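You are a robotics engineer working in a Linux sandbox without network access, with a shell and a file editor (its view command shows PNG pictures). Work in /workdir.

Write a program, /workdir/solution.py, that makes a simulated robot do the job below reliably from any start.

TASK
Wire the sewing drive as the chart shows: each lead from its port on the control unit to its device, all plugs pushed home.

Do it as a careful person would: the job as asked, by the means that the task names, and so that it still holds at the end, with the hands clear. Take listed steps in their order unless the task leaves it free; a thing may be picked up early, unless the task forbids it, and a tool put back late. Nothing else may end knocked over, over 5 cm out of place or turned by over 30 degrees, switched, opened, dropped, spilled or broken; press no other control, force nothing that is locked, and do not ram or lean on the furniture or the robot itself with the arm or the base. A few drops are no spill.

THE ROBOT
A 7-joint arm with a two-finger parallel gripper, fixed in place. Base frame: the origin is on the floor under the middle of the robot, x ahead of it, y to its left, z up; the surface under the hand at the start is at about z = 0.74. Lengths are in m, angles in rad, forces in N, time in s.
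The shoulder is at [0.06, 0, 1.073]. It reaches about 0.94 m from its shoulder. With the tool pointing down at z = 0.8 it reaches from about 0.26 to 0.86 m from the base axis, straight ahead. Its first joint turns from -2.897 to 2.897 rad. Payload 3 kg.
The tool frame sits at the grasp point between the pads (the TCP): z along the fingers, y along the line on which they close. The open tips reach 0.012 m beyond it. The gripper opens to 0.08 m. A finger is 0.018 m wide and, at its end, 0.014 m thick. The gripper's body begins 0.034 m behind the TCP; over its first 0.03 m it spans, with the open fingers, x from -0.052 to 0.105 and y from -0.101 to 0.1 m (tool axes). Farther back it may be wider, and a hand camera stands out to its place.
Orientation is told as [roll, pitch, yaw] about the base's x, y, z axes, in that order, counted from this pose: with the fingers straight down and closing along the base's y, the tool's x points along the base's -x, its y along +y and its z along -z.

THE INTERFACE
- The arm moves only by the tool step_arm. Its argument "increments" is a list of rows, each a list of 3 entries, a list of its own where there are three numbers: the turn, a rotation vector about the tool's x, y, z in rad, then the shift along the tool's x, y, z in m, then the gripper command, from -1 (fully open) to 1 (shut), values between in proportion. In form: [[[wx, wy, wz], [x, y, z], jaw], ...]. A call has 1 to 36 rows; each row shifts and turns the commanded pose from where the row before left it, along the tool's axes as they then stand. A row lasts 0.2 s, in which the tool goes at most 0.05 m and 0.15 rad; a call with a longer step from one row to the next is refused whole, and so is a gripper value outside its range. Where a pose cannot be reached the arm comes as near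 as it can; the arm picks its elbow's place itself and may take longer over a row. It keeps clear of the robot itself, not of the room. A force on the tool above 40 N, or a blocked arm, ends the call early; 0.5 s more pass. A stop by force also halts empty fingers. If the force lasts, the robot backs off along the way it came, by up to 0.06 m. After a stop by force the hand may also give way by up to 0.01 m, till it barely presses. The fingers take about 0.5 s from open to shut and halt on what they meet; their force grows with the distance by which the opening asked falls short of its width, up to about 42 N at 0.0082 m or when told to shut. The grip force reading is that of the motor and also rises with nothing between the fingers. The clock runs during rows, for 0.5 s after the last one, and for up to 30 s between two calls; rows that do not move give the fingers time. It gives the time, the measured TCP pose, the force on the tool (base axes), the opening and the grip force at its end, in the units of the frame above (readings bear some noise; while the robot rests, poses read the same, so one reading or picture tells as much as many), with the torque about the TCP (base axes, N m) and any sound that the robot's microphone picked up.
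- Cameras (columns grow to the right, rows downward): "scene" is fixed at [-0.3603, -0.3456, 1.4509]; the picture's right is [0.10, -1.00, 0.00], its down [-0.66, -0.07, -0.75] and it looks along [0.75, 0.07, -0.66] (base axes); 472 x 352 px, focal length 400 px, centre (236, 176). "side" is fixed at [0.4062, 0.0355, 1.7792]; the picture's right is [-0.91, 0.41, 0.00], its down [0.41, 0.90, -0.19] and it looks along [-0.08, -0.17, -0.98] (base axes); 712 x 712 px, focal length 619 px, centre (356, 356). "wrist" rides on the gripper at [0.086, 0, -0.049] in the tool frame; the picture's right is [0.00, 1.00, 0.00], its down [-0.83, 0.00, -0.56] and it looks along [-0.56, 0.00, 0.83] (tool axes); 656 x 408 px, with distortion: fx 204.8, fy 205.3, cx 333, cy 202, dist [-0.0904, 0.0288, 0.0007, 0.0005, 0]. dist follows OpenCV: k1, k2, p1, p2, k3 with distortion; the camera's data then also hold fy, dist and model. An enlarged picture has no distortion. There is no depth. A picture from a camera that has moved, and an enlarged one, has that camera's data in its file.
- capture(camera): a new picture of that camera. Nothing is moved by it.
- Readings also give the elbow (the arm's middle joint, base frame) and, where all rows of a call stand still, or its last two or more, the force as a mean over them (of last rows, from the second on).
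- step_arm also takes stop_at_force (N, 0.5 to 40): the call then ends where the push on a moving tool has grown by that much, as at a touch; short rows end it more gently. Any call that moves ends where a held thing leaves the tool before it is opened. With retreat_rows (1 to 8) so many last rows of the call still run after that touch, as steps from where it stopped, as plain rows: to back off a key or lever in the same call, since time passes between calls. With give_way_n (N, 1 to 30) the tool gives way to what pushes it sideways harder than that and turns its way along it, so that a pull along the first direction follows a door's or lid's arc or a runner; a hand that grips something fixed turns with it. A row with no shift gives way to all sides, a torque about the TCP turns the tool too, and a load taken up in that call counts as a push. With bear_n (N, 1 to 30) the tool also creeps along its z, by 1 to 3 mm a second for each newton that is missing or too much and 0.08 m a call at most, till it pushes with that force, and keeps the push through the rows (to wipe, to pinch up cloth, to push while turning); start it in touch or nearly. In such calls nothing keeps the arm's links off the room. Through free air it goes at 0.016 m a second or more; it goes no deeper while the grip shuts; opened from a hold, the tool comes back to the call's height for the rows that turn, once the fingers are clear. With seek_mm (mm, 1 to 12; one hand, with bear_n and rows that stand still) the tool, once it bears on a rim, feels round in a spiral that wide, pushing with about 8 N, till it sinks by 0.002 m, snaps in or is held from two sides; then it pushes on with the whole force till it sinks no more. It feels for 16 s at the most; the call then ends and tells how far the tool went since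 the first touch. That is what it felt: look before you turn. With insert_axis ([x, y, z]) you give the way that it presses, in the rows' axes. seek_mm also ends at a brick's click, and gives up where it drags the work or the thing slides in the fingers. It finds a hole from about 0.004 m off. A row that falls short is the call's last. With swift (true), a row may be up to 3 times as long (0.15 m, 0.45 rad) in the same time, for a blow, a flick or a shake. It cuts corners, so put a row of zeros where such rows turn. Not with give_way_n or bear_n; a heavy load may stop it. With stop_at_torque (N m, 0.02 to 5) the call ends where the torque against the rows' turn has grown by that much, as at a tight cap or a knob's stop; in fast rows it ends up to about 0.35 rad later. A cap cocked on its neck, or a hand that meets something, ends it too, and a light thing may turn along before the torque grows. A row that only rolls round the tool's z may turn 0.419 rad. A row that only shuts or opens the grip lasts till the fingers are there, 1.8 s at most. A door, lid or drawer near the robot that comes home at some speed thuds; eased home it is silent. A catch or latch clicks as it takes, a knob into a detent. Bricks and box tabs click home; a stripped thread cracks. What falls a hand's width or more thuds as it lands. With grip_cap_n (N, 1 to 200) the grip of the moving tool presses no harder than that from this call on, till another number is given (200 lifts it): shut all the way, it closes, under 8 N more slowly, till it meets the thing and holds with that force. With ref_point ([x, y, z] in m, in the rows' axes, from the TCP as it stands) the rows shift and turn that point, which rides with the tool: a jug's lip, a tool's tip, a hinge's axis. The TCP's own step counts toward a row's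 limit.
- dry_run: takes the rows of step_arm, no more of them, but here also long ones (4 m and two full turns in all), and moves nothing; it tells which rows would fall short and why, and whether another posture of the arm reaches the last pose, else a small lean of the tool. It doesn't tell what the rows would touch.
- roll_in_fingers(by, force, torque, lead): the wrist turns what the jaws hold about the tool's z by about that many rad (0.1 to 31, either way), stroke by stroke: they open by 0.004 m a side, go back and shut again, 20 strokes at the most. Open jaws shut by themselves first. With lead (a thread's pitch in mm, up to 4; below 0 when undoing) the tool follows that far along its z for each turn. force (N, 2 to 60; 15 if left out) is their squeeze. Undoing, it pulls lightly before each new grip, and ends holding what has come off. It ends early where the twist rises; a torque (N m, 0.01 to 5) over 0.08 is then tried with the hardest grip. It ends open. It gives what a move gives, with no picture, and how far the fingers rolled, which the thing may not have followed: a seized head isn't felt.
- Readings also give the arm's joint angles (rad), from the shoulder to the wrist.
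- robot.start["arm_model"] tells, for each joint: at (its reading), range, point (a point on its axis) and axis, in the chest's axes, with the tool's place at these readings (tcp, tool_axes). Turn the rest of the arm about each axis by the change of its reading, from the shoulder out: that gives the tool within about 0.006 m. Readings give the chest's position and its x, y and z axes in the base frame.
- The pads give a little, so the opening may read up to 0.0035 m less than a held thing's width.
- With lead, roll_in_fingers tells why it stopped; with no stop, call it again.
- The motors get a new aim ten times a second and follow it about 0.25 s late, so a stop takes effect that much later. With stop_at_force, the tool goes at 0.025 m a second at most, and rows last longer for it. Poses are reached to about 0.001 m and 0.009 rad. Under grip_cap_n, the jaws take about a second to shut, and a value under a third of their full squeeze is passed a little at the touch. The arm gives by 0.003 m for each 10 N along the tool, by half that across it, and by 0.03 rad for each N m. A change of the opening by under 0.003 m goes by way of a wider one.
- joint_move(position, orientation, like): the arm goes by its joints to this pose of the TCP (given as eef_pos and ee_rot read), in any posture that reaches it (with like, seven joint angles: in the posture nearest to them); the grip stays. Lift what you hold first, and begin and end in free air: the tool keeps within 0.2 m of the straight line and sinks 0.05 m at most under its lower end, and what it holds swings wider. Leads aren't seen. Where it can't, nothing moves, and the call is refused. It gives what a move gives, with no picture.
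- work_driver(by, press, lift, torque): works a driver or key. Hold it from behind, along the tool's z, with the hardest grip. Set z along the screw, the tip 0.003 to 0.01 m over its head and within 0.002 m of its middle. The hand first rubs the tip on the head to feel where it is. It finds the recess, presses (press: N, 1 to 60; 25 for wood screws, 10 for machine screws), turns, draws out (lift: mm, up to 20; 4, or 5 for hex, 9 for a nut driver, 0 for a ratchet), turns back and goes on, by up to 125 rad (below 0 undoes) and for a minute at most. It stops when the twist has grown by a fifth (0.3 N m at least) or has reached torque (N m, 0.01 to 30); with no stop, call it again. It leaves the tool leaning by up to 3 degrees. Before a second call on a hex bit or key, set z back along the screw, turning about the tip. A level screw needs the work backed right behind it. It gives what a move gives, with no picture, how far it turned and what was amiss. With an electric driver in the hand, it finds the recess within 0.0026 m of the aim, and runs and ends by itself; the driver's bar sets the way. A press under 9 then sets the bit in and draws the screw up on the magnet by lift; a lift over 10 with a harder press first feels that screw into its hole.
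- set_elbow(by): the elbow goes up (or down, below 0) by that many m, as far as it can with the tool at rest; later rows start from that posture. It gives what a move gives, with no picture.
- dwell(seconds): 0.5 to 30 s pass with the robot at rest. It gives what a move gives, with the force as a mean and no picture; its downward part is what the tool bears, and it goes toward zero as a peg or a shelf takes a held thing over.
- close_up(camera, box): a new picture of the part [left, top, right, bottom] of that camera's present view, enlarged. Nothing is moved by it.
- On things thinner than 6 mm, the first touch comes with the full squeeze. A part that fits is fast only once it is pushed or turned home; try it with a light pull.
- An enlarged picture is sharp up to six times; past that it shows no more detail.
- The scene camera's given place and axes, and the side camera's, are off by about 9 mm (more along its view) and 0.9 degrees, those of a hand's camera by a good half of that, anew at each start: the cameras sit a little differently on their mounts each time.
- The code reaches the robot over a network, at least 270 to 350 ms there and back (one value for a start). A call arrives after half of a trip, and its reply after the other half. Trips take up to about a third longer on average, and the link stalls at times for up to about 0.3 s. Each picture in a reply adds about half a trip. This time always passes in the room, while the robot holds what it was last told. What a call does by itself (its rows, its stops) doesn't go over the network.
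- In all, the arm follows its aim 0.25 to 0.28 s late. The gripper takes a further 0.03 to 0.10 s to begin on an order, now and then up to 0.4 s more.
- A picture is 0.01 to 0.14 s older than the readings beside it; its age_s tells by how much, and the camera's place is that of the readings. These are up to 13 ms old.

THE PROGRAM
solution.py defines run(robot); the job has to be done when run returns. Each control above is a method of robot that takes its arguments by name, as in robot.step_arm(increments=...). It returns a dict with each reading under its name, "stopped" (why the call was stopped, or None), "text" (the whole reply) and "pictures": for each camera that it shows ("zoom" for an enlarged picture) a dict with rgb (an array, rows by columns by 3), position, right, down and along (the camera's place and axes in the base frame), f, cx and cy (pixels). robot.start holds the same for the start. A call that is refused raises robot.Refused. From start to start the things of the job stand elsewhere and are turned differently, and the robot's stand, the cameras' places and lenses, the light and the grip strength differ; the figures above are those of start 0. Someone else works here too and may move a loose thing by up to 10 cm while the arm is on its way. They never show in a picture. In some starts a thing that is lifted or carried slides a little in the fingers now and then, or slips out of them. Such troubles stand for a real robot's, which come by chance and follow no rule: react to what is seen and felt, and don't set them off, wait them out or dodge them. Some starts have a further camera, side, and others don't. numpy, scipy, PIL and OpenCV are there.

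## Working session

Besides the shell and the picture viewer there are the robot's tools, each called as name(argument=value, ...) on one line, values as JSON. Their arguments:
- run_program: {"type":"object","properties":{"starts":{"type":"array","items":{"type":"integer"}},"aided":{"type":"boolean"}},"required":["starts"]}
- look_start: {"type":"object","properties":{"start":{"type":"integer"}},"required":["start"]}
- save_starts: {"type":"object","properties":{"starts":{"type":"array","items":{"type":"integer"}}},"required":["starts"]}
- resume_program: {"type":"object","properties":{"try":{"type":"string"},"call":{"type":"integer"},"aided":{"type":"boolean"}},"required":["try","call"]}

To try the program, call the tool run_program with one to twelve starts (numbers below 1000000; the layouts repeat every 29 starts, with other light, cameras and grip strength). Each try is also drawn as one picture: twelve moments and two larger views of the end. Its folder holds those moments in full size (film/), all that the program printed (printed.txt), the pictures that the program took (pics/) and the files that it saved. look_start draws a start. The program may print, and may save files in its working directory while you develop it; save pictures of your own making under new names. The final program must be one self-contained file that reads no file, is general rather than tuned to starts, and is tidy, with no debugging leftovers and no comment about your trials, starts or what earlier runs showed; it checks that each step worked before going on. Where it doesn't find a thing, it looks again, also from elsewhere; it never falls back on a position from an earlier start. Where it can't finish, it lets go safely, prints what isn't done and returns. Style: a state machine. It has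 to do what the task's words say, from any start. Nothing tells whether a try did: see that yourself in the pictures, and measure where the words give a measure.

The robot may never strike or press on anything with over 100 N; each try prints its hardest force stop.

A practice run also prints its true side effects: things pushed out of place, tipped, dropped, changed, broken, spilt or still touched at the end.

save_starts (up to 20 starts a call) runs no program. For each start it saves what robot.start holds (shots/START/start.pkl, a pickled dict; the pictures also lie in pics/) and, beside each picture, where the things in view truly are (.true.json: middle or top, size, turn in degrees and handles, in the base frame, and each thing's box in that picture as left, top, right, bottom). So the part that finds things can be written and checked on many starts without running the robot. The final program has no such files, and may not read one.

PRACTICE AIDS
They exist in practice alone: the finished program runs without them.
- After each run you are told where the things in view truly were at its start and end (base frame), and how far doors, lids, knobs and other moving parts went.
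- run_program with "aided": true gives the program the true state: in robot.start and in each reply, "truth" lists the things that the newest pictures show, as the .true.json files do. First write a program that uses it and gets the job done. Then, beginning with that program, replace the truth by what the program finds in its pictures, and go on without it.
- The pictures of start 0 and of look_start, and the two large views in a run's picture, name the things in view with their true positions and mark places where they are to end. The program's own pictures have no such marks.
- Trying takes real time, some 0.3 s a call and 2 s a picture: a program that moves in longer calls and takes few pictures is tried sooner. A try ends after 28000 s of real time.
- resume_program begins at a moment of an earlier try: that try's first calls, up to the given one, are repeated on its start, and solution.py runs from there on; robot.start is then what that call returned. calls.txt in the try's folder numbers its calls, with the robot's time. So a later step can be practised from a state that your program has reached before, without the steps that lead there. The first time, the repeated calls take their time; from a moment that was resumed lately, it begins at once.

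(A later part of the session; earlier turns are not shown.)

View /workdir/v/side0.png

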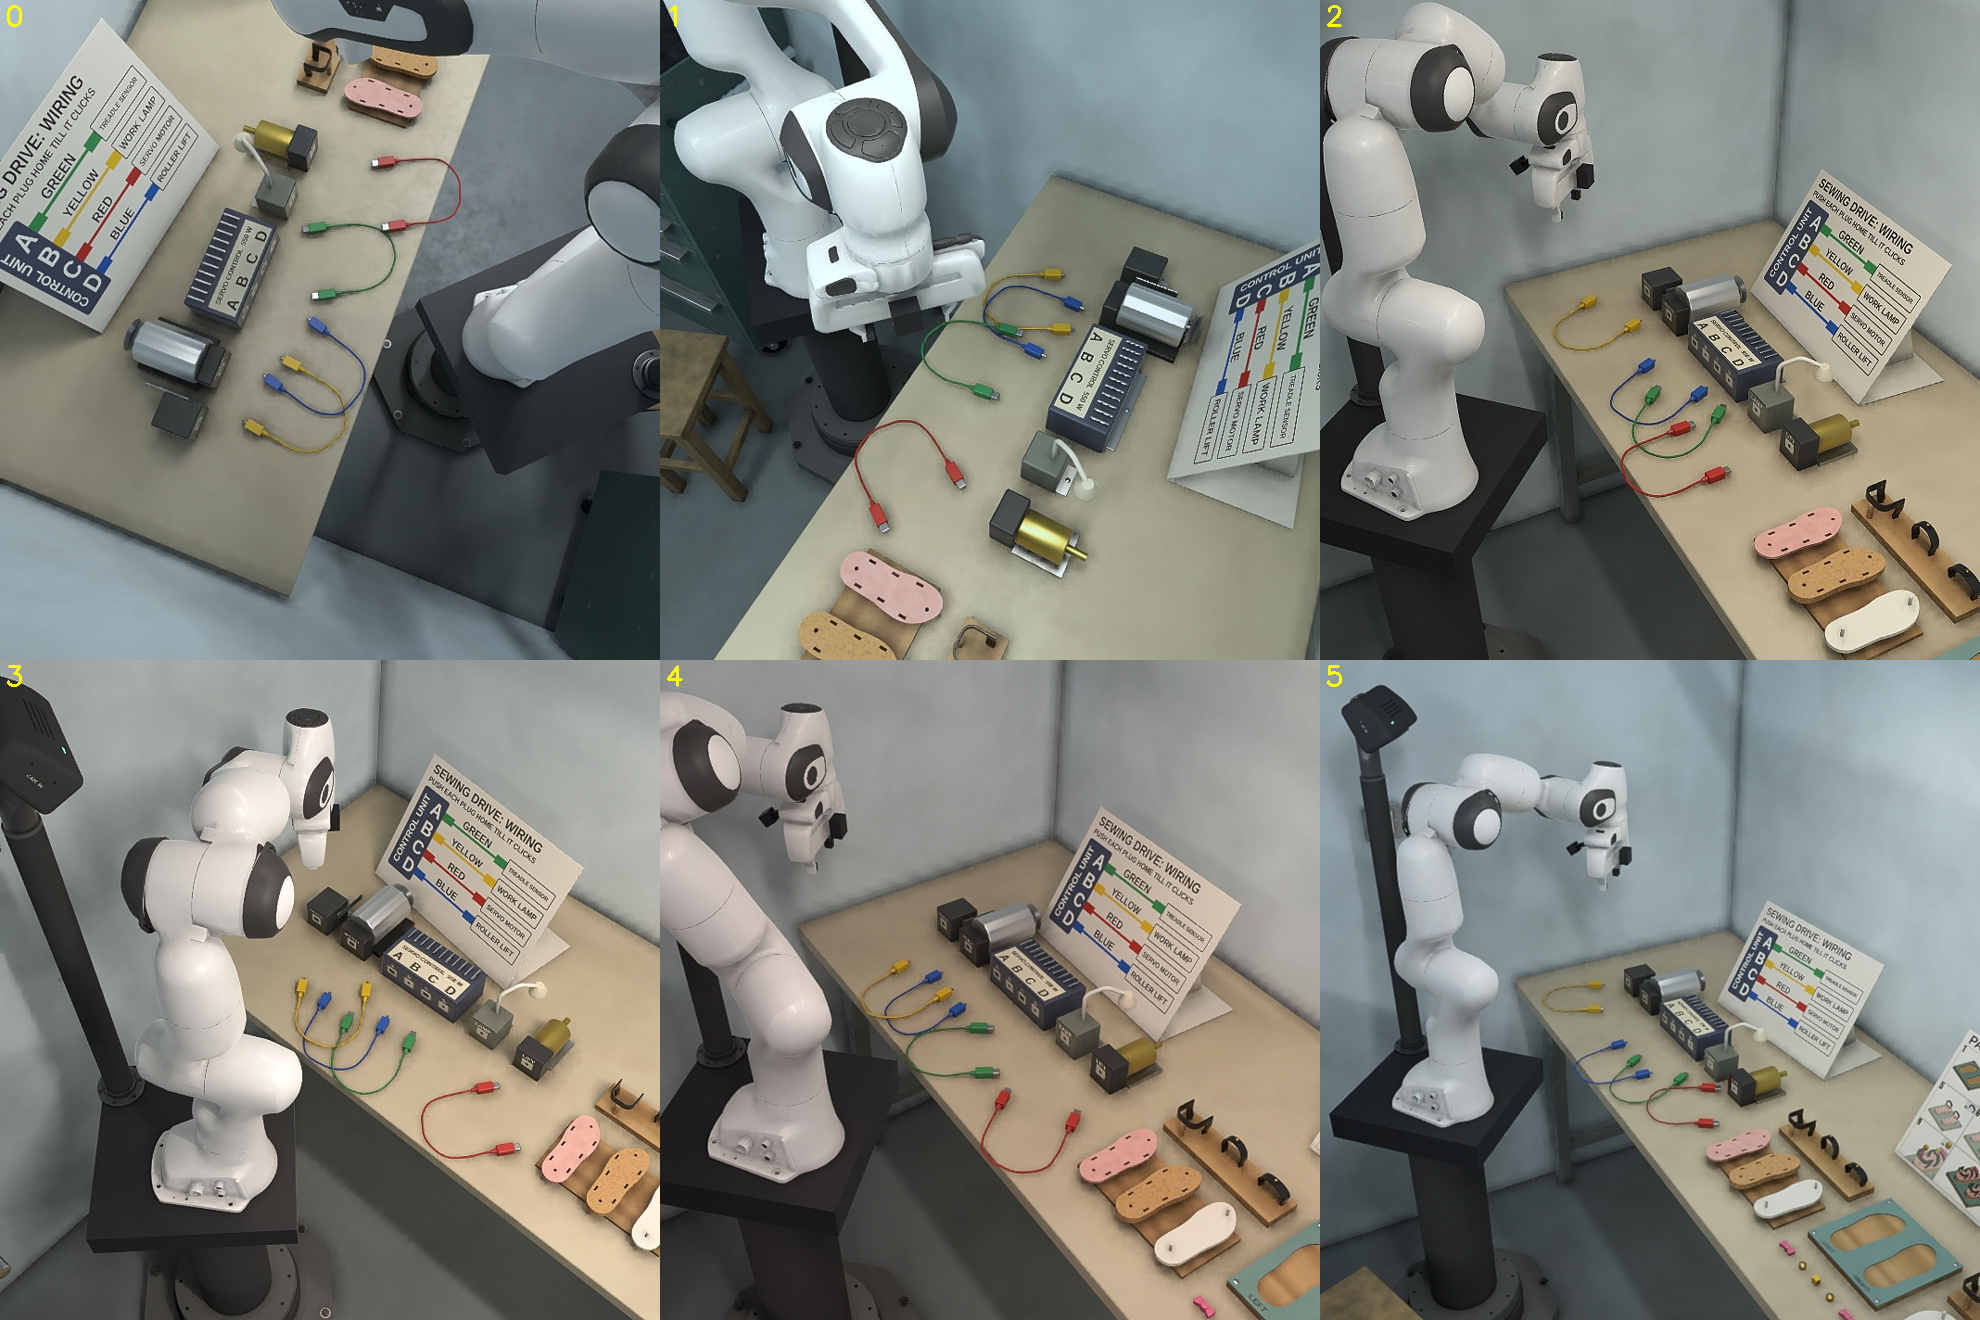

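View /workdir/v/side6.png

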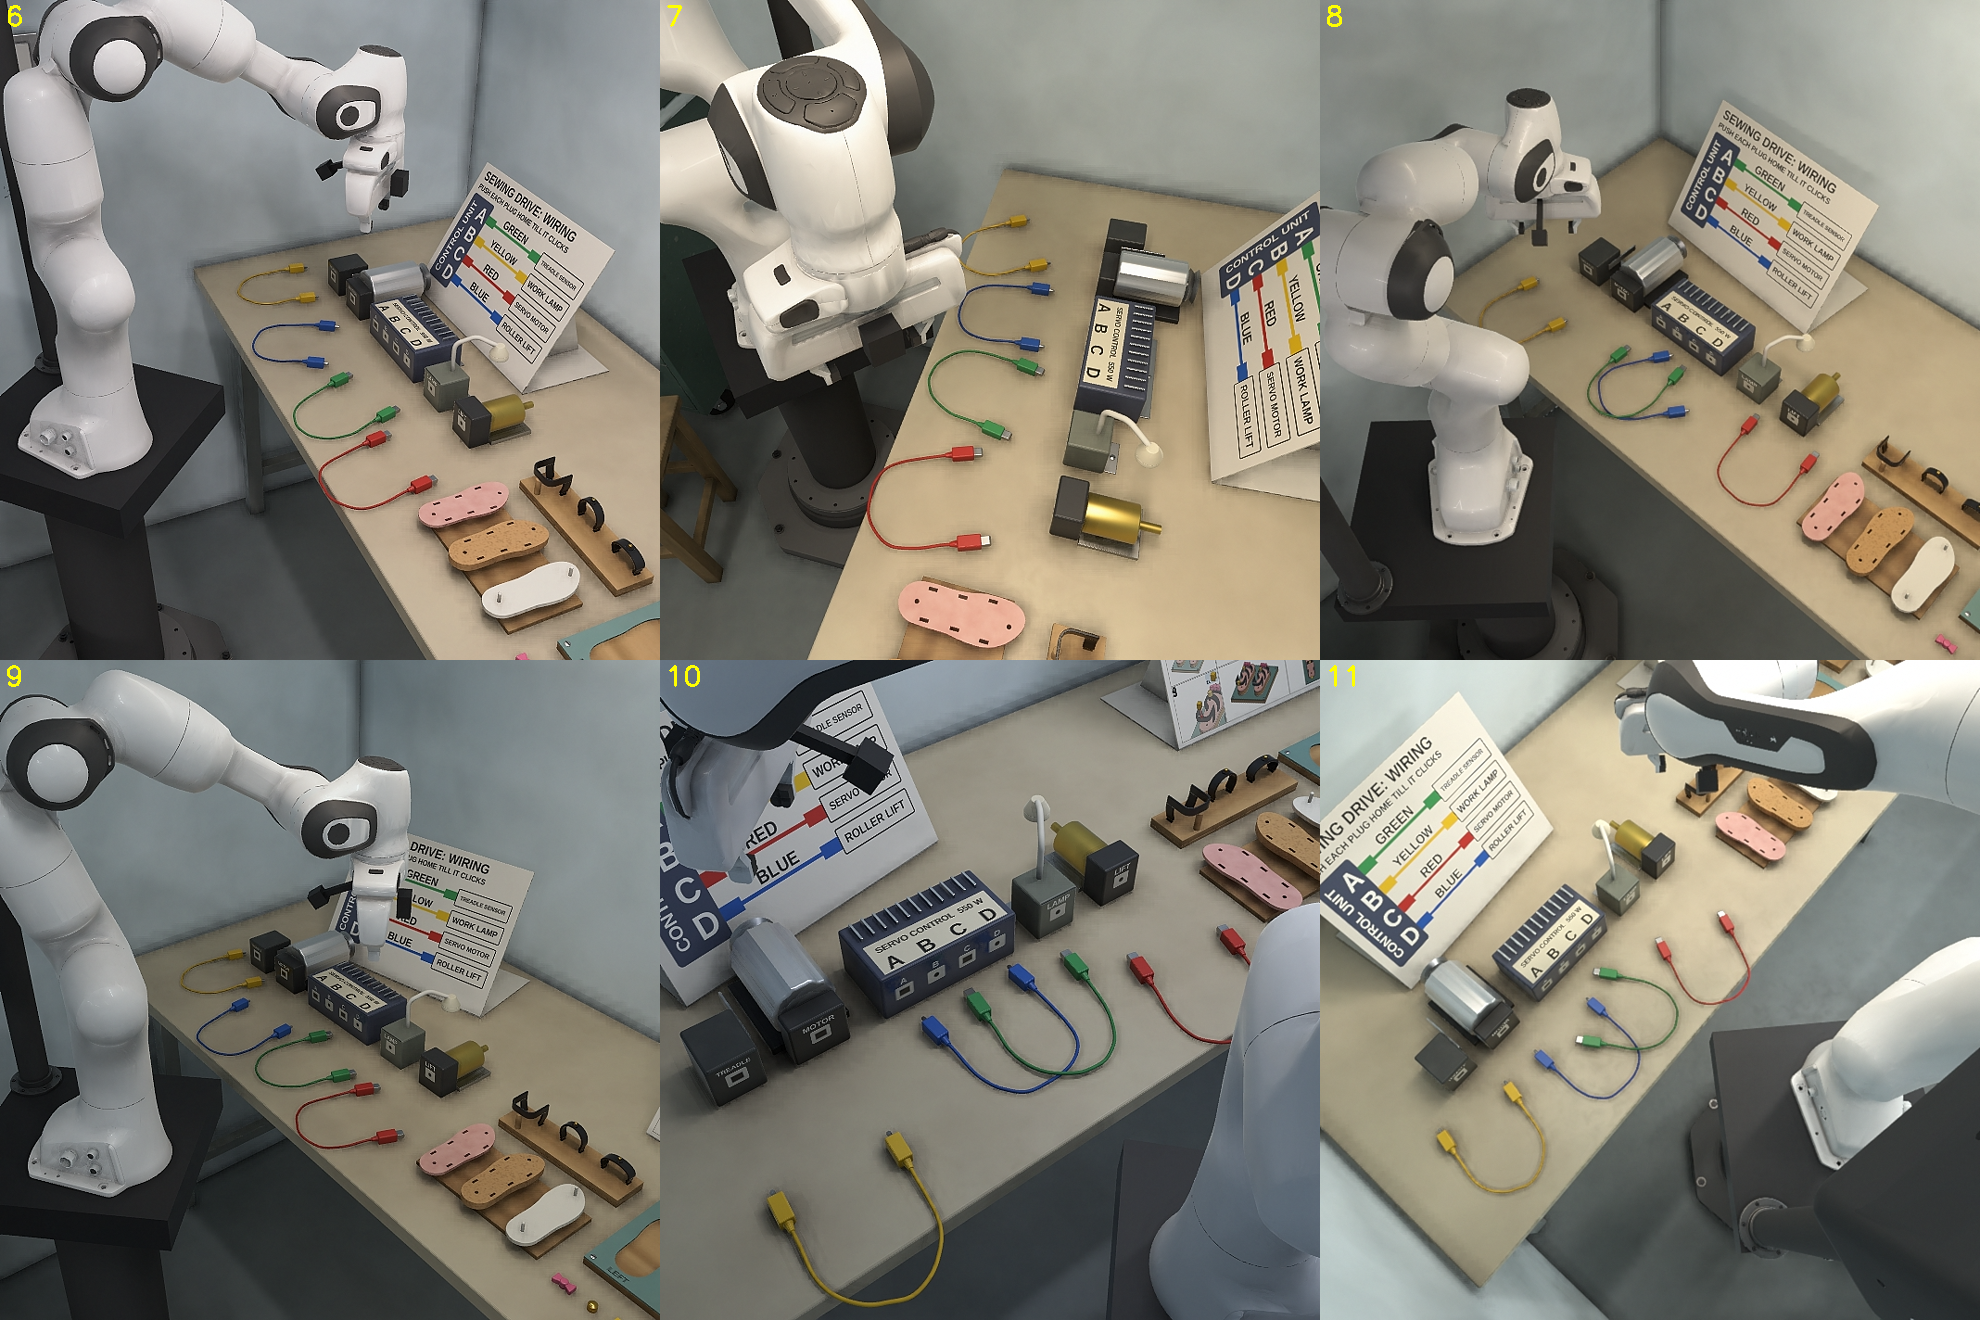

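View /workdir/v/scene0.png

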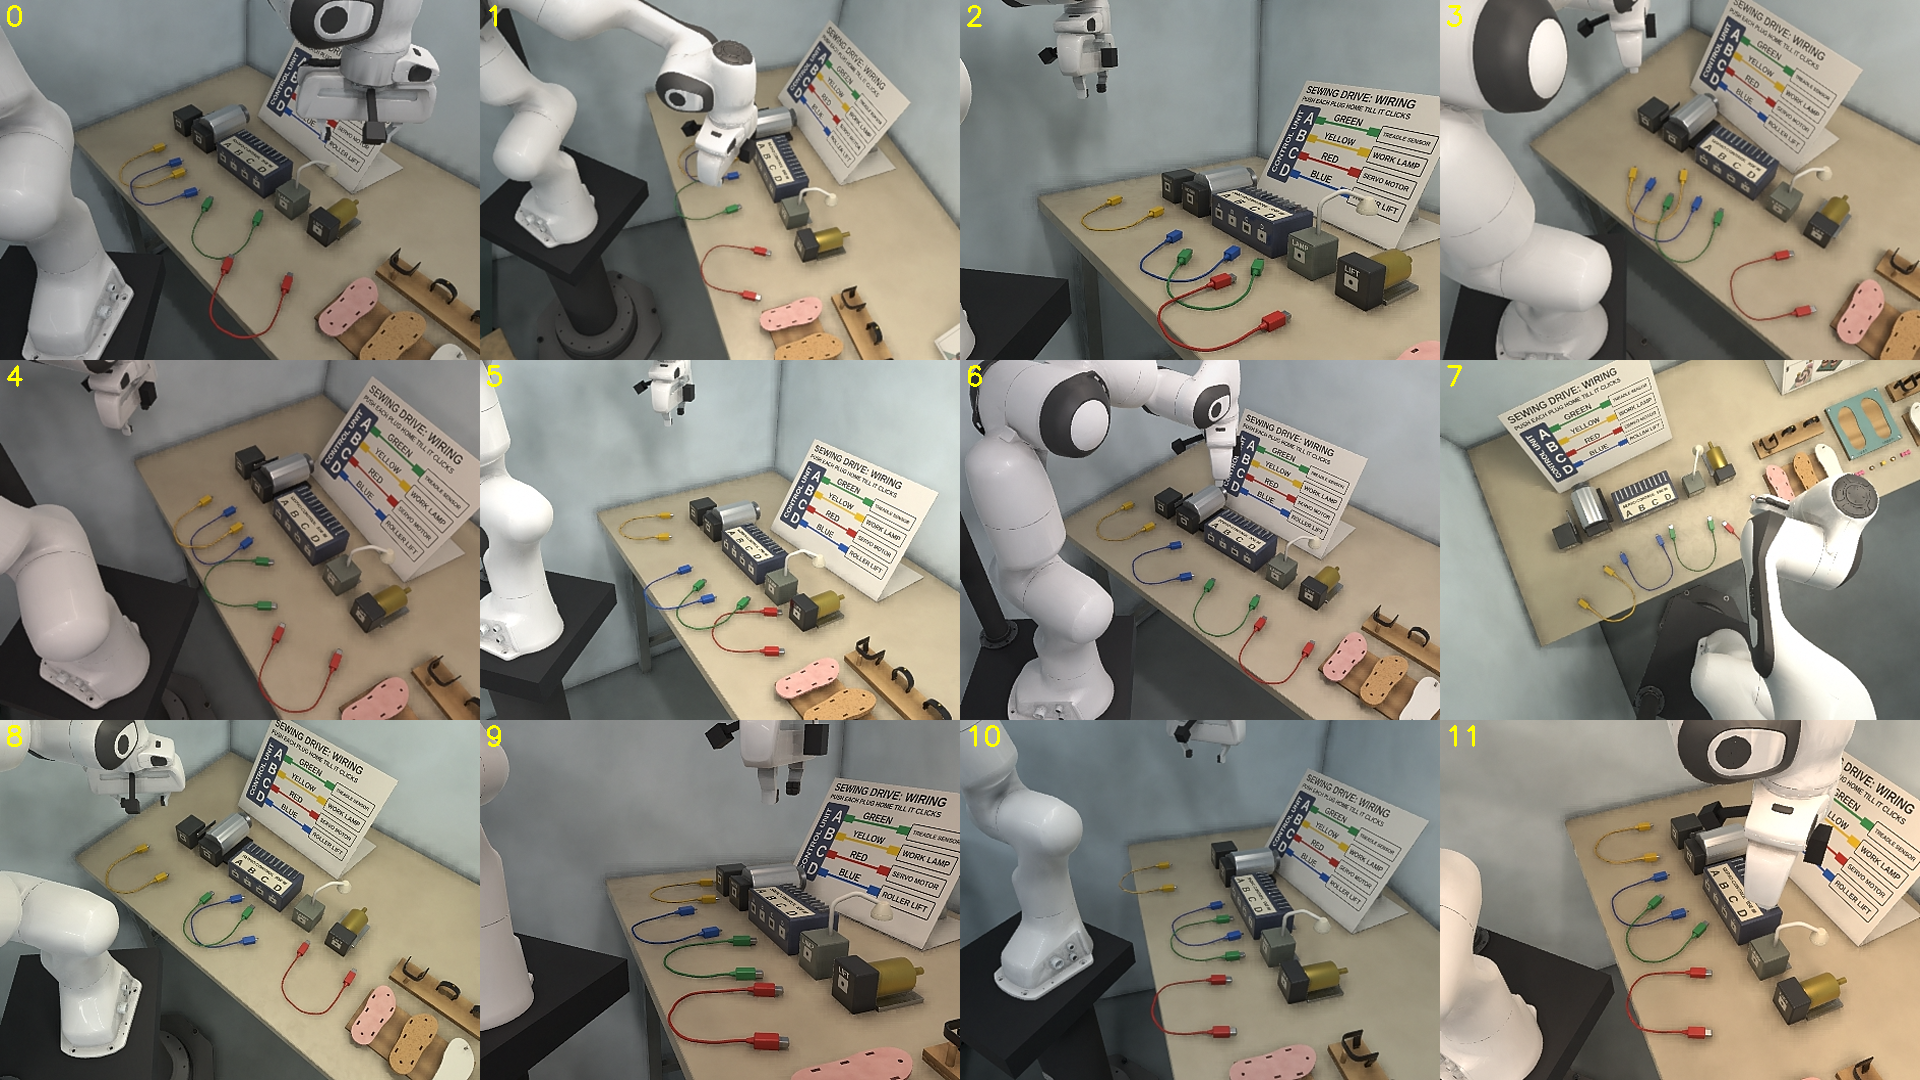

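```bash
cd /workdir; cat > m2.py <<'E'
import pickle,cv2,numpy as np,json
S={i:pickle.load(open(f'shots/{i}/start.pkl','rb')) for i in range(29)}
def truth(i):
    T={}
    for c in ['scene','side','wrist']:
        for t in json.load(open(f'shots/{i}/pics/000_{c}.true.json'))['things']:
            T[(t['name'],tuple(t['centre']))]=t
    return list(T.values())
ims=[]
for i in range(12,29):
    p=S[i]['pictures']['scene']
    im=p['rgb'][...,::-1].copy();cv2.putText(im,str(i),(5,25),0,0.9,(0,255,255),2);ims.append(im)
while len(ims)%4: ims.append(np.zeros_like(ims[0]))
cv2.imwrite('v/a.png',np.vstack([np.hstack(ims[k:k+4]) for k in range(0,len(ims),4)]))
for i in range(29):
    T=truth(i)
    print(i,' '.join(f"{t['name'][0]}({t['centre'][0]:.2f},{t['centre'][1]:.2f},{t['centre'][2]:.3f};{t['yaw']:.0f})" for t in sorted(T,key=lambda t:t['name']) if 'plug' in t['name']), [t['yaw'] for t in T if 'footbed' in t['name']])
print(set(t['name'] for i in range(29) for t in truth(i)))
E
python3 m2.py
```

```text
0 b(0.47,-0.10,0.748;-150) b(0.35,-0.16,0.748;-151) g(0.32,-0.21,0.748;-106) g(0.28,-0.33,0.748;-106) r(0.14,-0.27,0.748;-106) r(0.11,-0.40,0.748;-106) y(0.53,-0.04,0.748;-144) y(0.42,-0.12,0.748;-144) [-135.0]
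1 b(0.30,0.46,0.748;-48) b(0.37,0.35,0.748;-47) g(0.32,0.32,0.748;-37) g(0.43,0.24,0.748;-40) r(0.55,0.15,0.748;-77) r(0.58,0.03,0.748;-76) y(0.22,0.45,0.748;-19) y(0.34,0.41,0.748;-21) [-45.0]
2 b(0.29,0.40,0.748;-23) b(0.41,0.35,0.748;-23) g(0.33,0.32,0.748;-6) g(0.46,0.30,0.748;-6) r(0.41,0.25,0.748;-44) r(0.50,0.15,0.748;-43) y(0.10,0.57,0.748;-24) y(0.22,0.52,0.748;-24) []
3 b(0.23,0.35,0.748;-31) b(0.34,0.28,0.748;-29) g(0.27,0.29,0.748;-24) g(0.39,0.24,0.748;-25) r(0.53,0.13,0.748;-82) r(0.54,0.00,0.748;-82) y(0.19,0.38,0.748;-12) y(0.32,0.37,0.748;-11) []
4 b(0.17,0.46,0.748;-38) b(0.24,0.37,0.748;-31) g(0.29,0.33,0.748;-80) g(0.33,0.21,0.748;-76) r(0.37,0.15,0.748;-12) r(0.50,0.13,0.748;-12) y(0.09,0.48,0.748;-33) y(0.20,0.41,0.748;-35) []
5 b(0.32,0.32,0.748;-44) b(0.42,0.22,0.748;-51) g(0.38,0.27,0.748;-17) g(0.51,0.23,0.748;-20) r(0.58,0.22,0.748;-78) r(0.60,0.09,0.748;-75) y(0.16,0.58,0.748;-71) y(0.20,0.46,0.748;-71) []
6 b(0.27,0.47,0.748;-78) b(0.29,0.34,0.748;-78) g(0.36,0.30,0.748;-30) g(0.47,0.24,0.748;-30) r(0.48,0.17,0.748;-37) r(0.58,0.09,0.748;-37) y(0.12,0.66,0.748;-56) y(0.19,0.55,0.748;-56) []
7 b(0.21,0.41,0.748;-42) b(0.31,0.33,0.748;-42) g(0.35,0.30,0.748;-56) g(0.42,0.19,0.748;-56) r(0.43,0.13,0.748;-25) r(0.55,0.08,0.748;-25) y(0.04,0.48,0.748;-16) y(0.16,0.44,0.748;-16) [-45.0]
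8 b(0.29,-0.33,0.748;-169) b(0.16,-0.36,0.748;-173) g(0.30,-0.25,0.748;-137) g(0.25,-0.36,0.748;-129) r(0.13,-0.49,0.748;-130) r(0.05,-0.59,0.748;-130) y(0.49,-0.06,0.748;-151) y(0.38,-0.12,0.748;-151) []
9 b(0.15,0.45,0.748;-40) b(0.25,0.37,0.748;-40) g(0.32,0.36,0.748;-64) g(0.38,0.25,0.748;-64) r(0.42,0.21,0.748;-68) r(0.47,0.09,0.748;-68) y(0.09,0.66,0.748;-60) y(0.16,0.54,0.748;-60) [-45.0]
10 b(0.39,-0.23,0.748;-132) b(0.30,-0.33,0.748;-131) g(0.34,-0.28,0.748;-141) g(0.24,-0.36,0.748;-141) r(0.16,-0.37,0.748;-148) r(0.05,-0.44,0.748;-148) y(0.49,0.01,0.748;-139) y(0.39,-0.07,0.748;-139) []
11 b(0.14,0.51,0.748;-47) b(0.23,0.42,0.748;-47) g(0.16,0.43,0.748;-15) g(0.29,0.39,0.748;-16) r(0.33,0.29,0.748;-70) r(0.37,0.16,0.748;-70) y(0.01,0.68,0.748;-57) y(0.09,0.57,0.748;-57) [-45.0]
12 b(0.23,0.47,0.748;-55) b(0.31,0.36,0.748;-55) g(0.31,0.28,0.748;-41) g(0.41,0.20,0.748;-41) r(0.46,0.15,0.748;-47) r(0.55,0.06,0.748;-47) y(0.07,0.56,0.748;-23) y(0.20,0.51,0.748;-23) []
13 b(0.23,0.37,0.748;-40) b(0.33,0.29,0.748;-40) g(0.29,0.32,0.748;-40) g(0.39,0.24,0.748;-40) r(0.45,0.23,0.748;-39) r(0.55,0.14,0.748;-39) y(0.07,0.47,0.748;-33) y(0.18,0.40,0.748;-33) [-45.0]
14 b(0.23,0.39,0.748;-21) b(0.35,0.34,0.748;-21) g(0.30,0.26,0.748;-16) g(0.42,0.23,0.748;-16) r(0.43,0.16,0.748;-48) r(0.52,0.06,0.748;-48) y(0.06,0.53,0.748;-26) y(0.17,0.47,0.748;-26) [-45.0]
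15 b(0.30,0.37,0.748;-37) b(0.40,0.29,0.748;-37) g(0.34,0.32,0.748;-45) g(0.43,0.22,0.748;-48) r(0.53,0.09,0.748;-49) r(0.61,-0.01,0.748;-49) y(0.13,0.51,0.748;-32) y(0.24,0.44,0.748;-32) [-45.0]
16 b(0.21,0.46,0.748;-42) b(0.31,0.38,0.748;-44) g(0.25,0.43,0.748;-56) g(0.32,0.32,0.748;-59) r(0.42,0.17,0.748;-25) r(0.54,0.12,0.748;-25) y(0.01,0.52,0.748;-38) y(0.12,0.44,0.748;-38) []
17 b(0.28,0.43,0.748;-43) b(0.37,0.34,0.748;-45) g(0.44,0.33,0.748;-59) g(0.51,0.22,0.748;-59) r(0.48,0.12,0.748;-13) r(0.61,0.10,0.748;-13) y(0.22,0.47,0.748;-48) y(0.30,0.38,0.748;-52) []
18 b(0.32,0.41,0.748;-38) b(0.42,0.33,0.748;-38) g(0.44,0.26,0.748;-51) g(0.52,0.16,0.748;-51) r(0.56,0.11,0.748;-39) r(0.66,0.03,0.748;-39) y(0.26,0.40,0.748;-44) y(0.35,0.31,0.748;-45) []
19 b(0.27,0.43,0.748;-61) b(0.33,0.32,0.748;-61) g(0.36,0.24,0.748;-16) g(0.48,0.21,0.748;-16) r(0.49,0.10,0.748;-35) r(0.60,0.03,0.748;-35) y(0.14,0.55,0.748;-51) y(0.22,0.45,0.748;-51) []
20 b(0.25,0.47,0.748;-36) b(0.36,0.40,0.748;-34) g(0.39,0.32,0.748;-87) g(0.40,0.21,0.748;-74) r(0.52,0.21,0.748;-70) r(0.57,0.09,0.748;-70) y(0.12,0.62,0.748;-40) y(0.23,0.54,0.748;-40) [-45.0]
21 b(0.39,-0.17,0.748;-131) b(0.30,-0.27,0.748;-131) g(0.35,-0.24,0.748;-173) g(0.22,-0.24,0.748;-169) r(0.17,-0.34,0.748;-163) r(0.05,-0.38,0.748;-163) y(0.50,-0.01,0.748;-104) y(0.47,-0.14,0.748;-104) []
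22 b(0.27,0.48,0.748;-45) b(0.36,0.39,0.748;-45) g(0.39,0.35,0.748;-77) g(0.42,0.22,0.748;-77) r(0.52,0.22,0.748;-79) r(0.54,0.09,0.748;-79) y(0.13,0.58,0.748;-48) y(0.22,0.49,0.748;-48) []
23 b(0.31,0.39,0.748;-45) b(0.40,0.29,0.748;-48) g(0.40,0.36,0.748;-55) g(0.47,0.26,0.748;-54) r(0.49,0.17,0.748;-40) r(0.59,0.09,0.748;-40) y(0.25,0.61,0.748;-70) y(0.30,0.49,0.748;-70) []
24 b(0.33,-0.20,0.748;-139) b(0.24,-0.30,0.748;-140) g(0.30,-0.24,0.748;-146) g(0.19,-0.31,0.748;-147) r(0.13,-0.38,0.748;-123) r(0.06,-0.48,0.748;-123) y(0.48,-0.08,0.748;-144) y(0.38,-0.15,0.748;-144) []
25 b(0.42,-0.17,0.748;-136) b(0.33,-0.26,0.748;-136) g(0.28,-0.31,0.748;-138) g(0.18,-0.40,0.748;-138) r(0.20,-0.35,0.748;-157) r(0.09,-0.40,0.748;-155) y(0.47,-0.03,0.748;-150) y(0.36,-0.10,0.748;-150) []
26 b(0.20,0.42,0.748;-39) b(0.31,0.34,0.748;-36) g(0.35,0.33,0.748;-55) g(0.43,0.22,0.748;-55) r(0.46,0.13,0.748;-24) r(0.58,0.08,0.748;-24) y(0.12,0.46,0.748;-38) y(0.22,0.38,0.748;-39) []
27 b(0.19,0.47,0.748;-33) b(0.30,0.40,0.748;-33) g(0.30,0.34,0.748;-46) g(0.39,0.25,0.748;-46) r(0.39,0.18,0.748;-32) r(0.50,0.11,0.748;-32) y(0.10,0.45,0.748;-20) y(0.22,0.40,0.748;-19) []
28 b(0.31,0.44,0.748;-49) b(0.40,0.34,0.748;-49) g(0.32,0.36,0.748;-19) g(0.44,0.32,0.748;-19) r(0.55,0.21,0.748;-75) r(0.58,0.09,0.748;-75) y(0.11,0.54,0.748;-27) y(0.22,0.48,0.748;-27) []
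{'heel strap', 'wiring chart', 'green plug', 'cork midsole', 'blue plug', 'green lead', 'instep strap', 'pink footbed', 'yellow lead', 'sole board', 'red lead', 'red plug', 'yellow plug', 'blue lead'}
```

View /workdir/v/a.png

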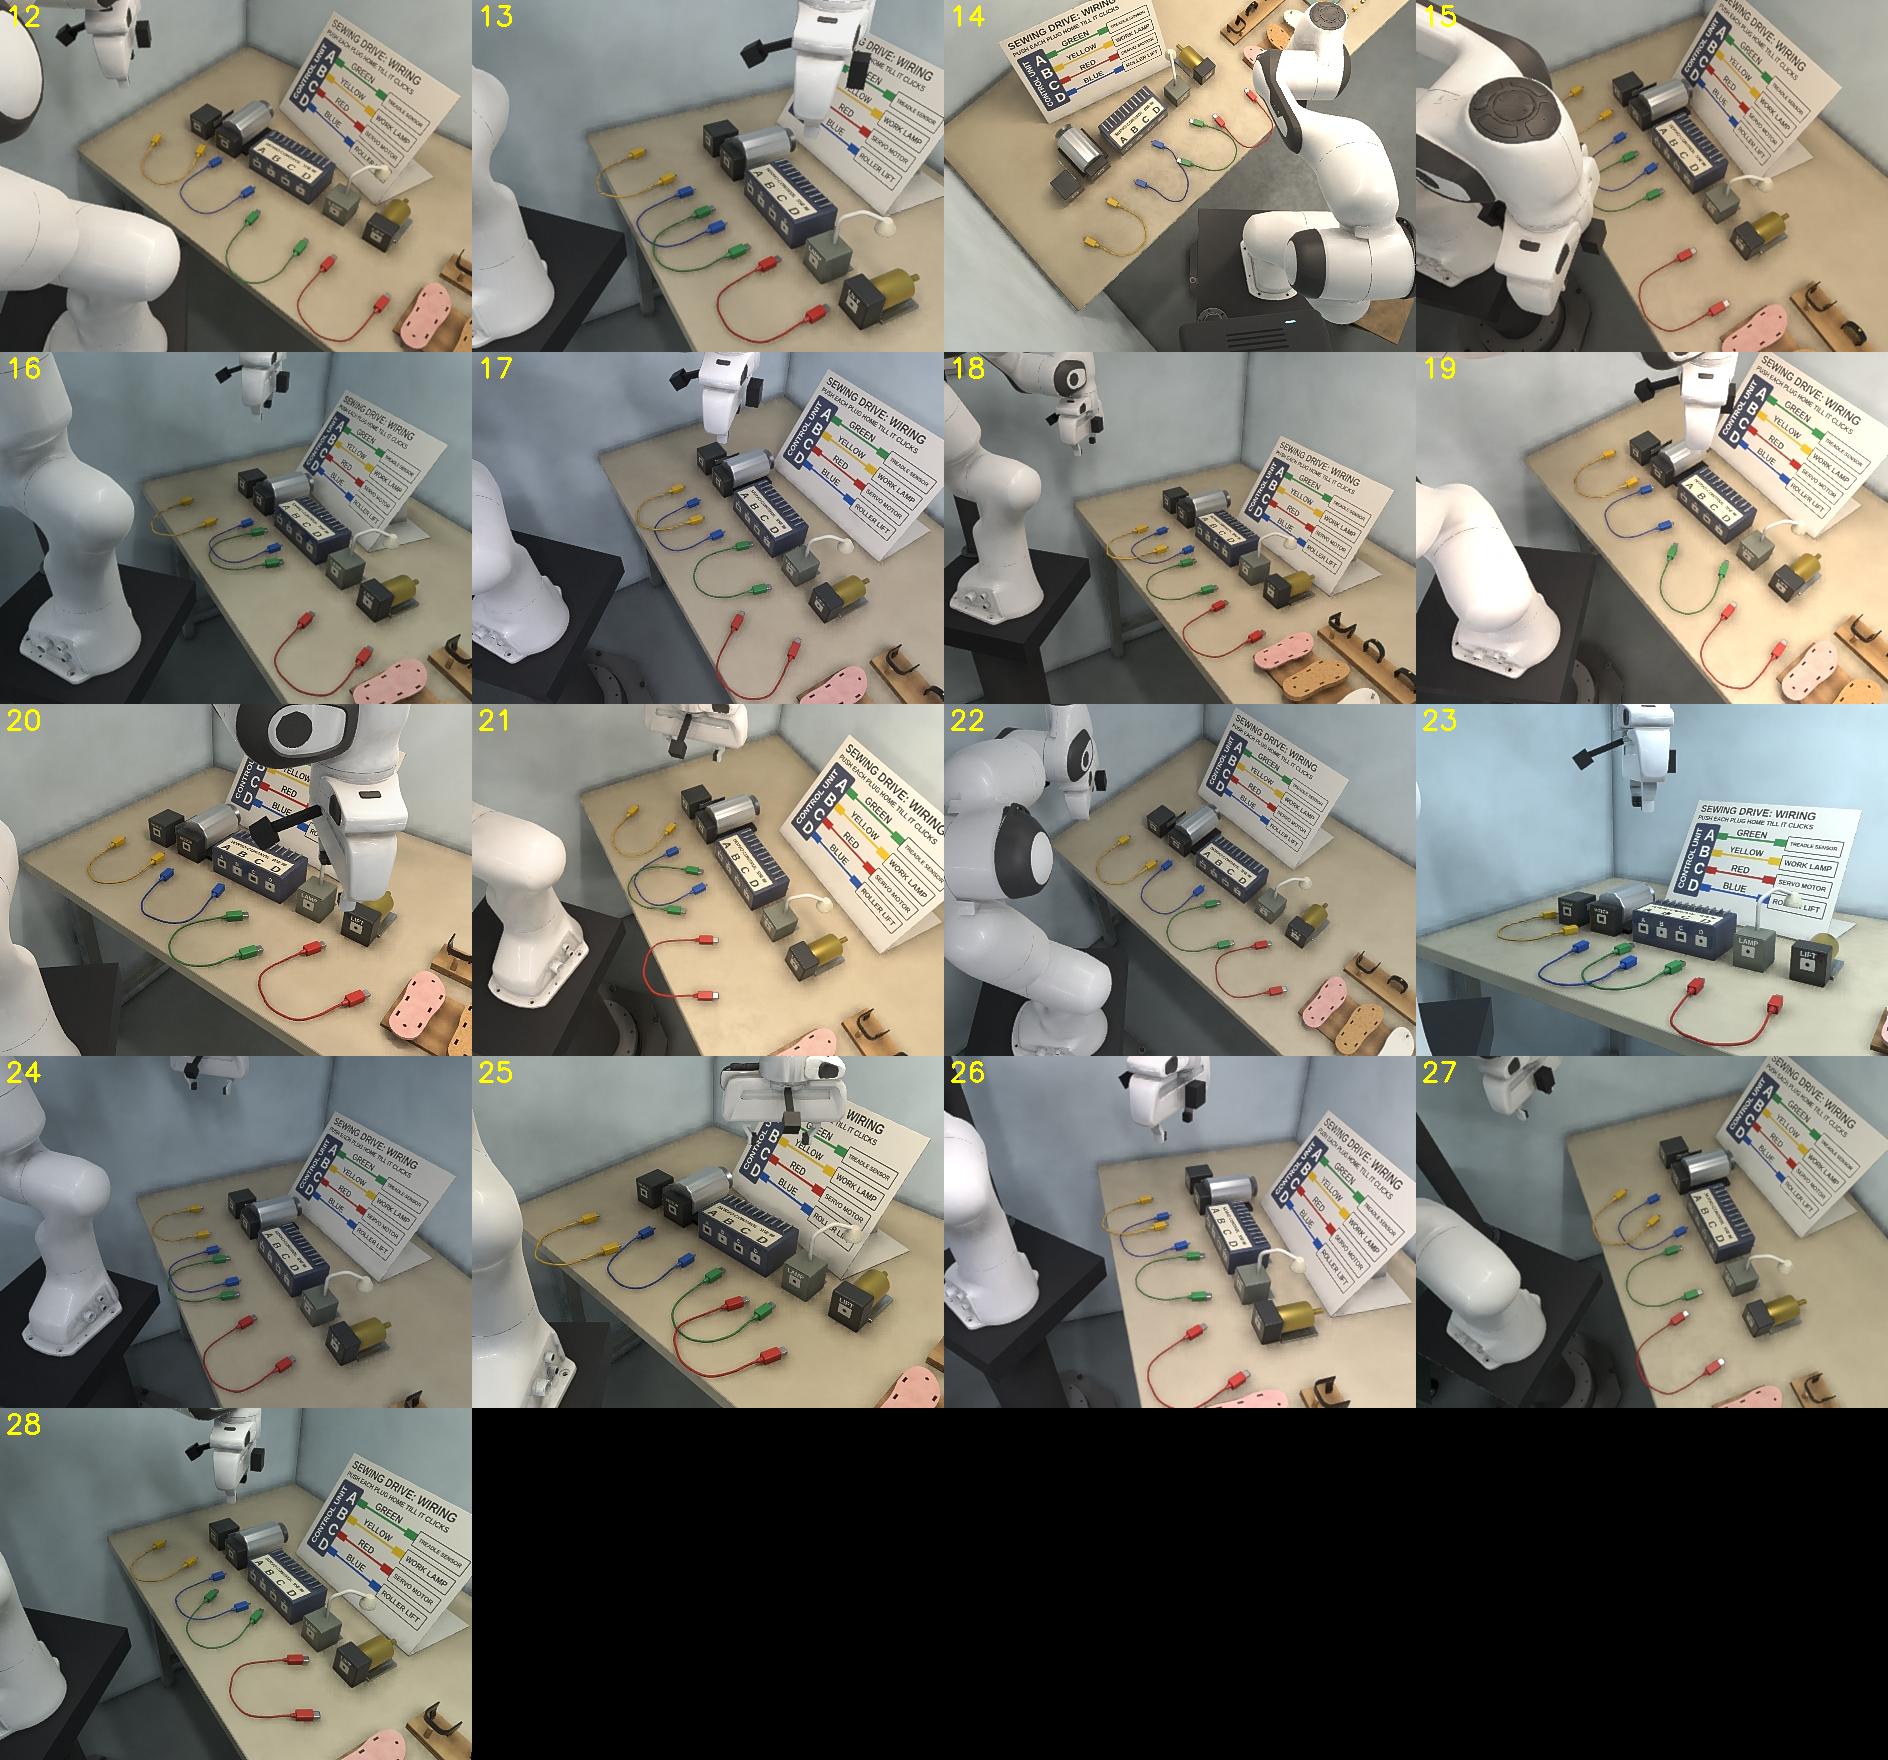

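```bash
cd /workdir; cat > base.py <<'E'
import time, pickle
import numpy as np, cv2
from scipy.spatial.transform import Rotation as Rot
R0=np.diag([-1.,1.,-1.])
def Rz(a): return Rot.from_euler('z',a).as_matrix()
def Ry(a): return Rot.from_euler('y',a).as_matrix()
def tool_R(yaw,pitch=0.): return Rz(yaw)@Ry(-pitch)@R0
def pose(r): return np.array(r['eef_pos'],float), Rot.from_euler('xyz',r['ee_rot']).as_matrix()@R0
class A:
    def __init__(s,robot):
        s.r=robot; s.last=robot.start; s.jaw=-1.; s.log=[]
    def rows(s,p,R,step=0.04,rstep=0.12,jaw=None,start=None):
        p0,Ra=start or pose(s.last)
        w=Rot.from_matrix(Ra.T@R).as_rotvec()
        n=max(1,int(np.ceil(max(np.linalg.norm(p-p0)/step,np.linalg.norm(w)/rstep))))
        out=[];Rk=Ra
        for k in range(n):
            out.append([(w/n).tolist(),(Rk.T@(p-p0)/n).tolist(),s.jaw if jaw is None else jaw])
            Rk=Rk@Rot.from_rotvec(w/n).as_matrix()
        return out
    def go(s,p,R,step=0.04,rstep=0.12,**kw):
        p=np.array(p,float)
        t=time.time()
        rows=s.rows(p,R,step,rstep)
        s.last=s.r.step_arm(increments=rows,**kw)
        q,Q=pose(s.last)
        print('go',len(rows),'err mm',np.round((q-p)*1e3,1),'rot',np.round(Rot.from_matrix(Q@R.T).as_rotvec(),4),'F',s.last['force'],'w',s.last['width'],s.last['stopped'],list(s.last.get('pictures',{})),'t',s.last['time'],'real %.1f'%(time.time()-t))
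        return s.last
    def grip(s,w,n=2,**kw):
        s.jaw=float(np.clip(1-w/0.04,-1,1))
        s.last=s.r.step_arm(increments=[[[0,0,0],[0,0,0],s.jaw]]*n,**kw)
        print('grip',w,s.last['width'],s.last['grasp_force'],s.last['force'],s.last['time'])
        return s.last
    def keep(s,name,r):
        s.log.append((name,{k:v for k,v in r.items() if k!='pictures'},{c:{k:v for k,v in p.items()} for c,p in r['pictures'].items()},{k:v for k,v in s.last.items() if k!='pictures'}))
    def save(s):
        pickle.dump(s.log,open('log.pkl','wb'))
def ray(cam,u,v):
    return cam['right']*(u-cam['cx'])/cam['f']+cam['down']*(v-cam['cy'])/cam['f']+cam['along']
def hit(cam,u,v,z):
    d=ray(cam,u,v); return cam['position']+d*(z-cam['position'][2])/d[2]
E
cat > body.py <<'E'
def run(robot):
    a=A(robot)
    cam=robot.start['pictures']['side']
    c=hit(cam,280,300,0.79); print(c)
    yaw=-np.pi/4
    n=np.array([np.cos(yaw),np.sin(yaw),0]); l=np.array([-n[1],n[0],0])
    c[2]=0
    Z=np.array([0,0,1.])
    def shot(name,boxes):
        t=time.time()
        r=robot.capture(camera='wrist'); a.keep(name,r); print(r['text'],list(r), time.time()-t)
        for b in boxes:
            t=time.time()
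            r=robot.close_up(camera='wrist',box=b); a.keep(name+'z',r)
            p=r['pictures']['zoom']; print(r['text'],{k:(v if k!='rgb' else v.shape) for k,v in p.items()}, time.time()-t)
    r=a.go(c-0.12*n+1.05*Z,tool_R(yaw)); print(r['text'])
    shot('over',[[0,0,656,408],[130,50,530,300]])
    a.go(c-0.08*n+0.85*Z,tool_R(yaw,0.3))
    shot('front',[[230,110,430,290],[280,150,390,230]])
    a.go(c-0.08*n+0.85*Z+0.2*l,tool_R(yaw,0.3))
    shot('left',[[200,110,460,290]])
    a.go(c-0.08*n+0.85*Z-0.18*l,tool_R(yaw,0.3))
    shot('right',[[200,110,460,290]])
    a.go([0.281,-0.332,0.80],tool_R(np.radians(-16)))
    shot('green',[[260,100,400,240]])
    a.go([0.281,-0.332,0.85],tool_R(np.radians(-16)))
    a.go([0.354,-0.16,0.85],tool_R(np.radians(-60)))
    a.go([0.354,-0.16,0.80],tool_R(np.radians(-60)))
    shot('blue',[[260,100,400,240]])
    a.go([0.354,-0.16,0.80],tool_R(np.radians(20)))
    shot('blue',[[260,100,400,240]])
    a.go([0.354,-0.16,0.90],tool_R(np.radians(-45)))
    a.grip(0.0)
    shot('shut',[[260,200,400,340]])
    a.save()
E
cat base.py body.py > solution.py
```

```text
(no output)
```

run_program(starts=[0], aided=true)

```text
start 0: the program ran to its end; ended at 37 s after 29 calls; force stops 0; side effects: none; picture: runs/003_start0/film.png
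truly, at the start (base frame, m): green lead middle [0.211, -0.243, 0.743]; green plug middle [0.317, -0.207, 0.748], turned -106.0 degrees; green plug middle [0.281, -0.332, 0.748], turned -106.0 degrees; yellow lead middle [0.423, -0.004, 0.743]; yellow plug middle [0.53, -0.038, 0.748], turned -144.0 degrees; yellow plug middle [0.425, -0.115, 0.748], turned -144.0 degrees; red lead middle [0.037, -0.31, 0.741]; red plug middle [0.143, -0.274, 0.748], turned -106.0 degrees; red plug middle [0.107, -0.399, 0.748], turned -106.0 degrees; blue lead middle [0.367, -0.049, 0.744]; blue plug middle [0.469, -0.097, 0.748], turned -150.0 degrees; blue plug middle [0.354, -0.16, 0.748], turned -151.0 degrees; heel strap middle [0.145, -0.626, 0.771], turned -135.0 degrees; pink footbed middle [0.057, -0.516, 0.762], turned -135.0 degrees; instep strap middle [0.097, -0.695, 0.774], turned -135.0 degrees; cork midsole middle [-0.007, -0.58, 0.766], turned -135.0 degrees
truly, at the end (base frame, m): green lead middle [0.211, -0.243, 0.743]; green plug middle [0.317, -0.207, 0.748], turned -106.0 degrees; green plug middle [0.281, -0.332, 0.748], turned -106.0 degrees; yellow lead middle [0.423, -0.004, 0.743]; yellow plug middle [0.53, -0.038, 0.748], turned -144.0 degrees; yellow plug middle [0.425, -0.115, 0.748], turned -144.0 degrees; red lead middle [0.037, -0.31, 0.741]; red plug middle [0.143, -0.274, 0.748], turned -106.0 degrees; red plug middle [0.107, -0.399, 0.748], turned -106.0 degrees; blue lead middle [0.367, -0.049, 0.744]; blue plug middle [0.469, -0.097, 0.748], turned -150.0 degrees; blue plug middle [0.354, -0.16, 0.748], turned -151.0 degrees; wiring chart middle [0.61, -0.512, 0.873], turned -143.0 degrees
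right': array([0.7025, 0.7117, 0.0019]), 'down': array([ 0.4457, -0.442 ,  0.7784]), 'along': array([ 0.5548, -0.546 , -0.6277]), 'f': 446.5, 'cx': 335.5, 'cy': 210.8, 'age_s': 0.03, 'rgb': (412, 656, 3)} 1.1061277389526367
go 5 err mm [-0.5  0.3 -0.5] rot [-0.0044 -0.0008 -0.0038] F [-0.6, 0.6, -0.5] w 0.08 None [] t 19.5 real 1.4
taken ['stopped', 'text', 'taken', 'truth', 'pictures'] 1.2815630435943604
2.86 times; it has an f, cx and cy of its own {'position': array([ 0.1982, -0.307 ,  0.848 ]), 'right': array([ 0.2793,  0.9602, -0.0021]), 'down': array([ 0.7939, -0.2297,  0.5631]), 'along': array([ 0.5402, -0.1589, -0.8264]), 'f': 586.5, 'cx': 337.1, 'cy': 301.4, 'age_s': 0.021, 'rgb': (412, 656, 3)} 1.1185288429260254
go 2 err mm [-0.4 -1.7 -0.3] rot [ 0.      0.     -0.0017] F [0.5, 0.1, -0.3] w 0.08 None [] t 22.4 real 1.1
go 7 err mm [-0.4 -0.4  0. ] rot [-0.0042  0.0033 -0.0008] F [-0.7, 0.1, -0.5] w 0.08 None [] t 24.7 real 1.7
go 2 err mm [0.9 0.6 0.8] rot [ 0.0037 -0.0025  0.0052] F [0.0, -0.2, 0.1] w 0.08 None [] t 25.9 real 0.9
taken ['stopped', 'text', 'taken', 'truth', 'pictures'] 1.4616806507110596
2.86 times; it has an f, cx and cy of its own {'position': array([ 0.3113, -0.0844,  0.8498]), 'right': array([0.8636, 0.5042, 0.007 ]), 'down': array([ 0.4146, -0.7181,  0.559 ]), 'along': array([ 0.2869, -0.4799, -0.8291]), 'f': 586.5, 'cx': 337.1, 'cy': 301.4, 'age_s': 0.052, 'rgb': (412, 656, 3)} 1.0765156745910645
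go 12 err mm [-1.7  0.  -1. ] rot [ 0.0035 -0.0008  0.0019] F [-0.3, -0.4, -0.8] w 0.08 None [] t 30.1 real 1.6
taken ['stopped', 'text', 'taken', 'truth', 'pictures'] 1.4673693180084229
2.86 times; it has an f, cx and cy of its own {'position': array([ 0.2715, -0.1888,  0.8478]), 'right': array([-0.3393,  0.9407,  0.0037]), 'down': array([0.7777, 0.2784, 0.5637]), 'along': array([ 0.5292,  0.1941, -0.826 ]), 'f': 586.5, 'cx': 337.1, 'cy': 301.4, 'age_s': 0.023, 'rgb': (412, 656, 3)} 0.9486799240112305
go 10 err mm [1.1 0.8 0.5] rot [-0.0014  0.     -0.0066] F [0.2, 0.0, 0.0] w 0.08 None [] t 33.9 real 1.8
grip 0.0 0.0 24.0 [0.1, 0.1, 0.5] 35.5
taken ['stopped', 'text', 'taken', 'truth', 'pictures'] 1.550842523574829
2.82 times; it has an f, cx and cy of its own {'position': array([ 0.2948, -0.0975,  0.9489]), 'right': array([0.7102, 0.704 , 0.0009]), 'down': array([ 0.5817, -0.5874,  0.5627]), 'along': array([ 0.3968, -0.3991, -0.8266]), 'f': 576.8, 'cx': 337.2, 'cy': 5.5, 'age_s': 0.034, 'rgb': (412, 656, 3)} 1.0776522159576416
```

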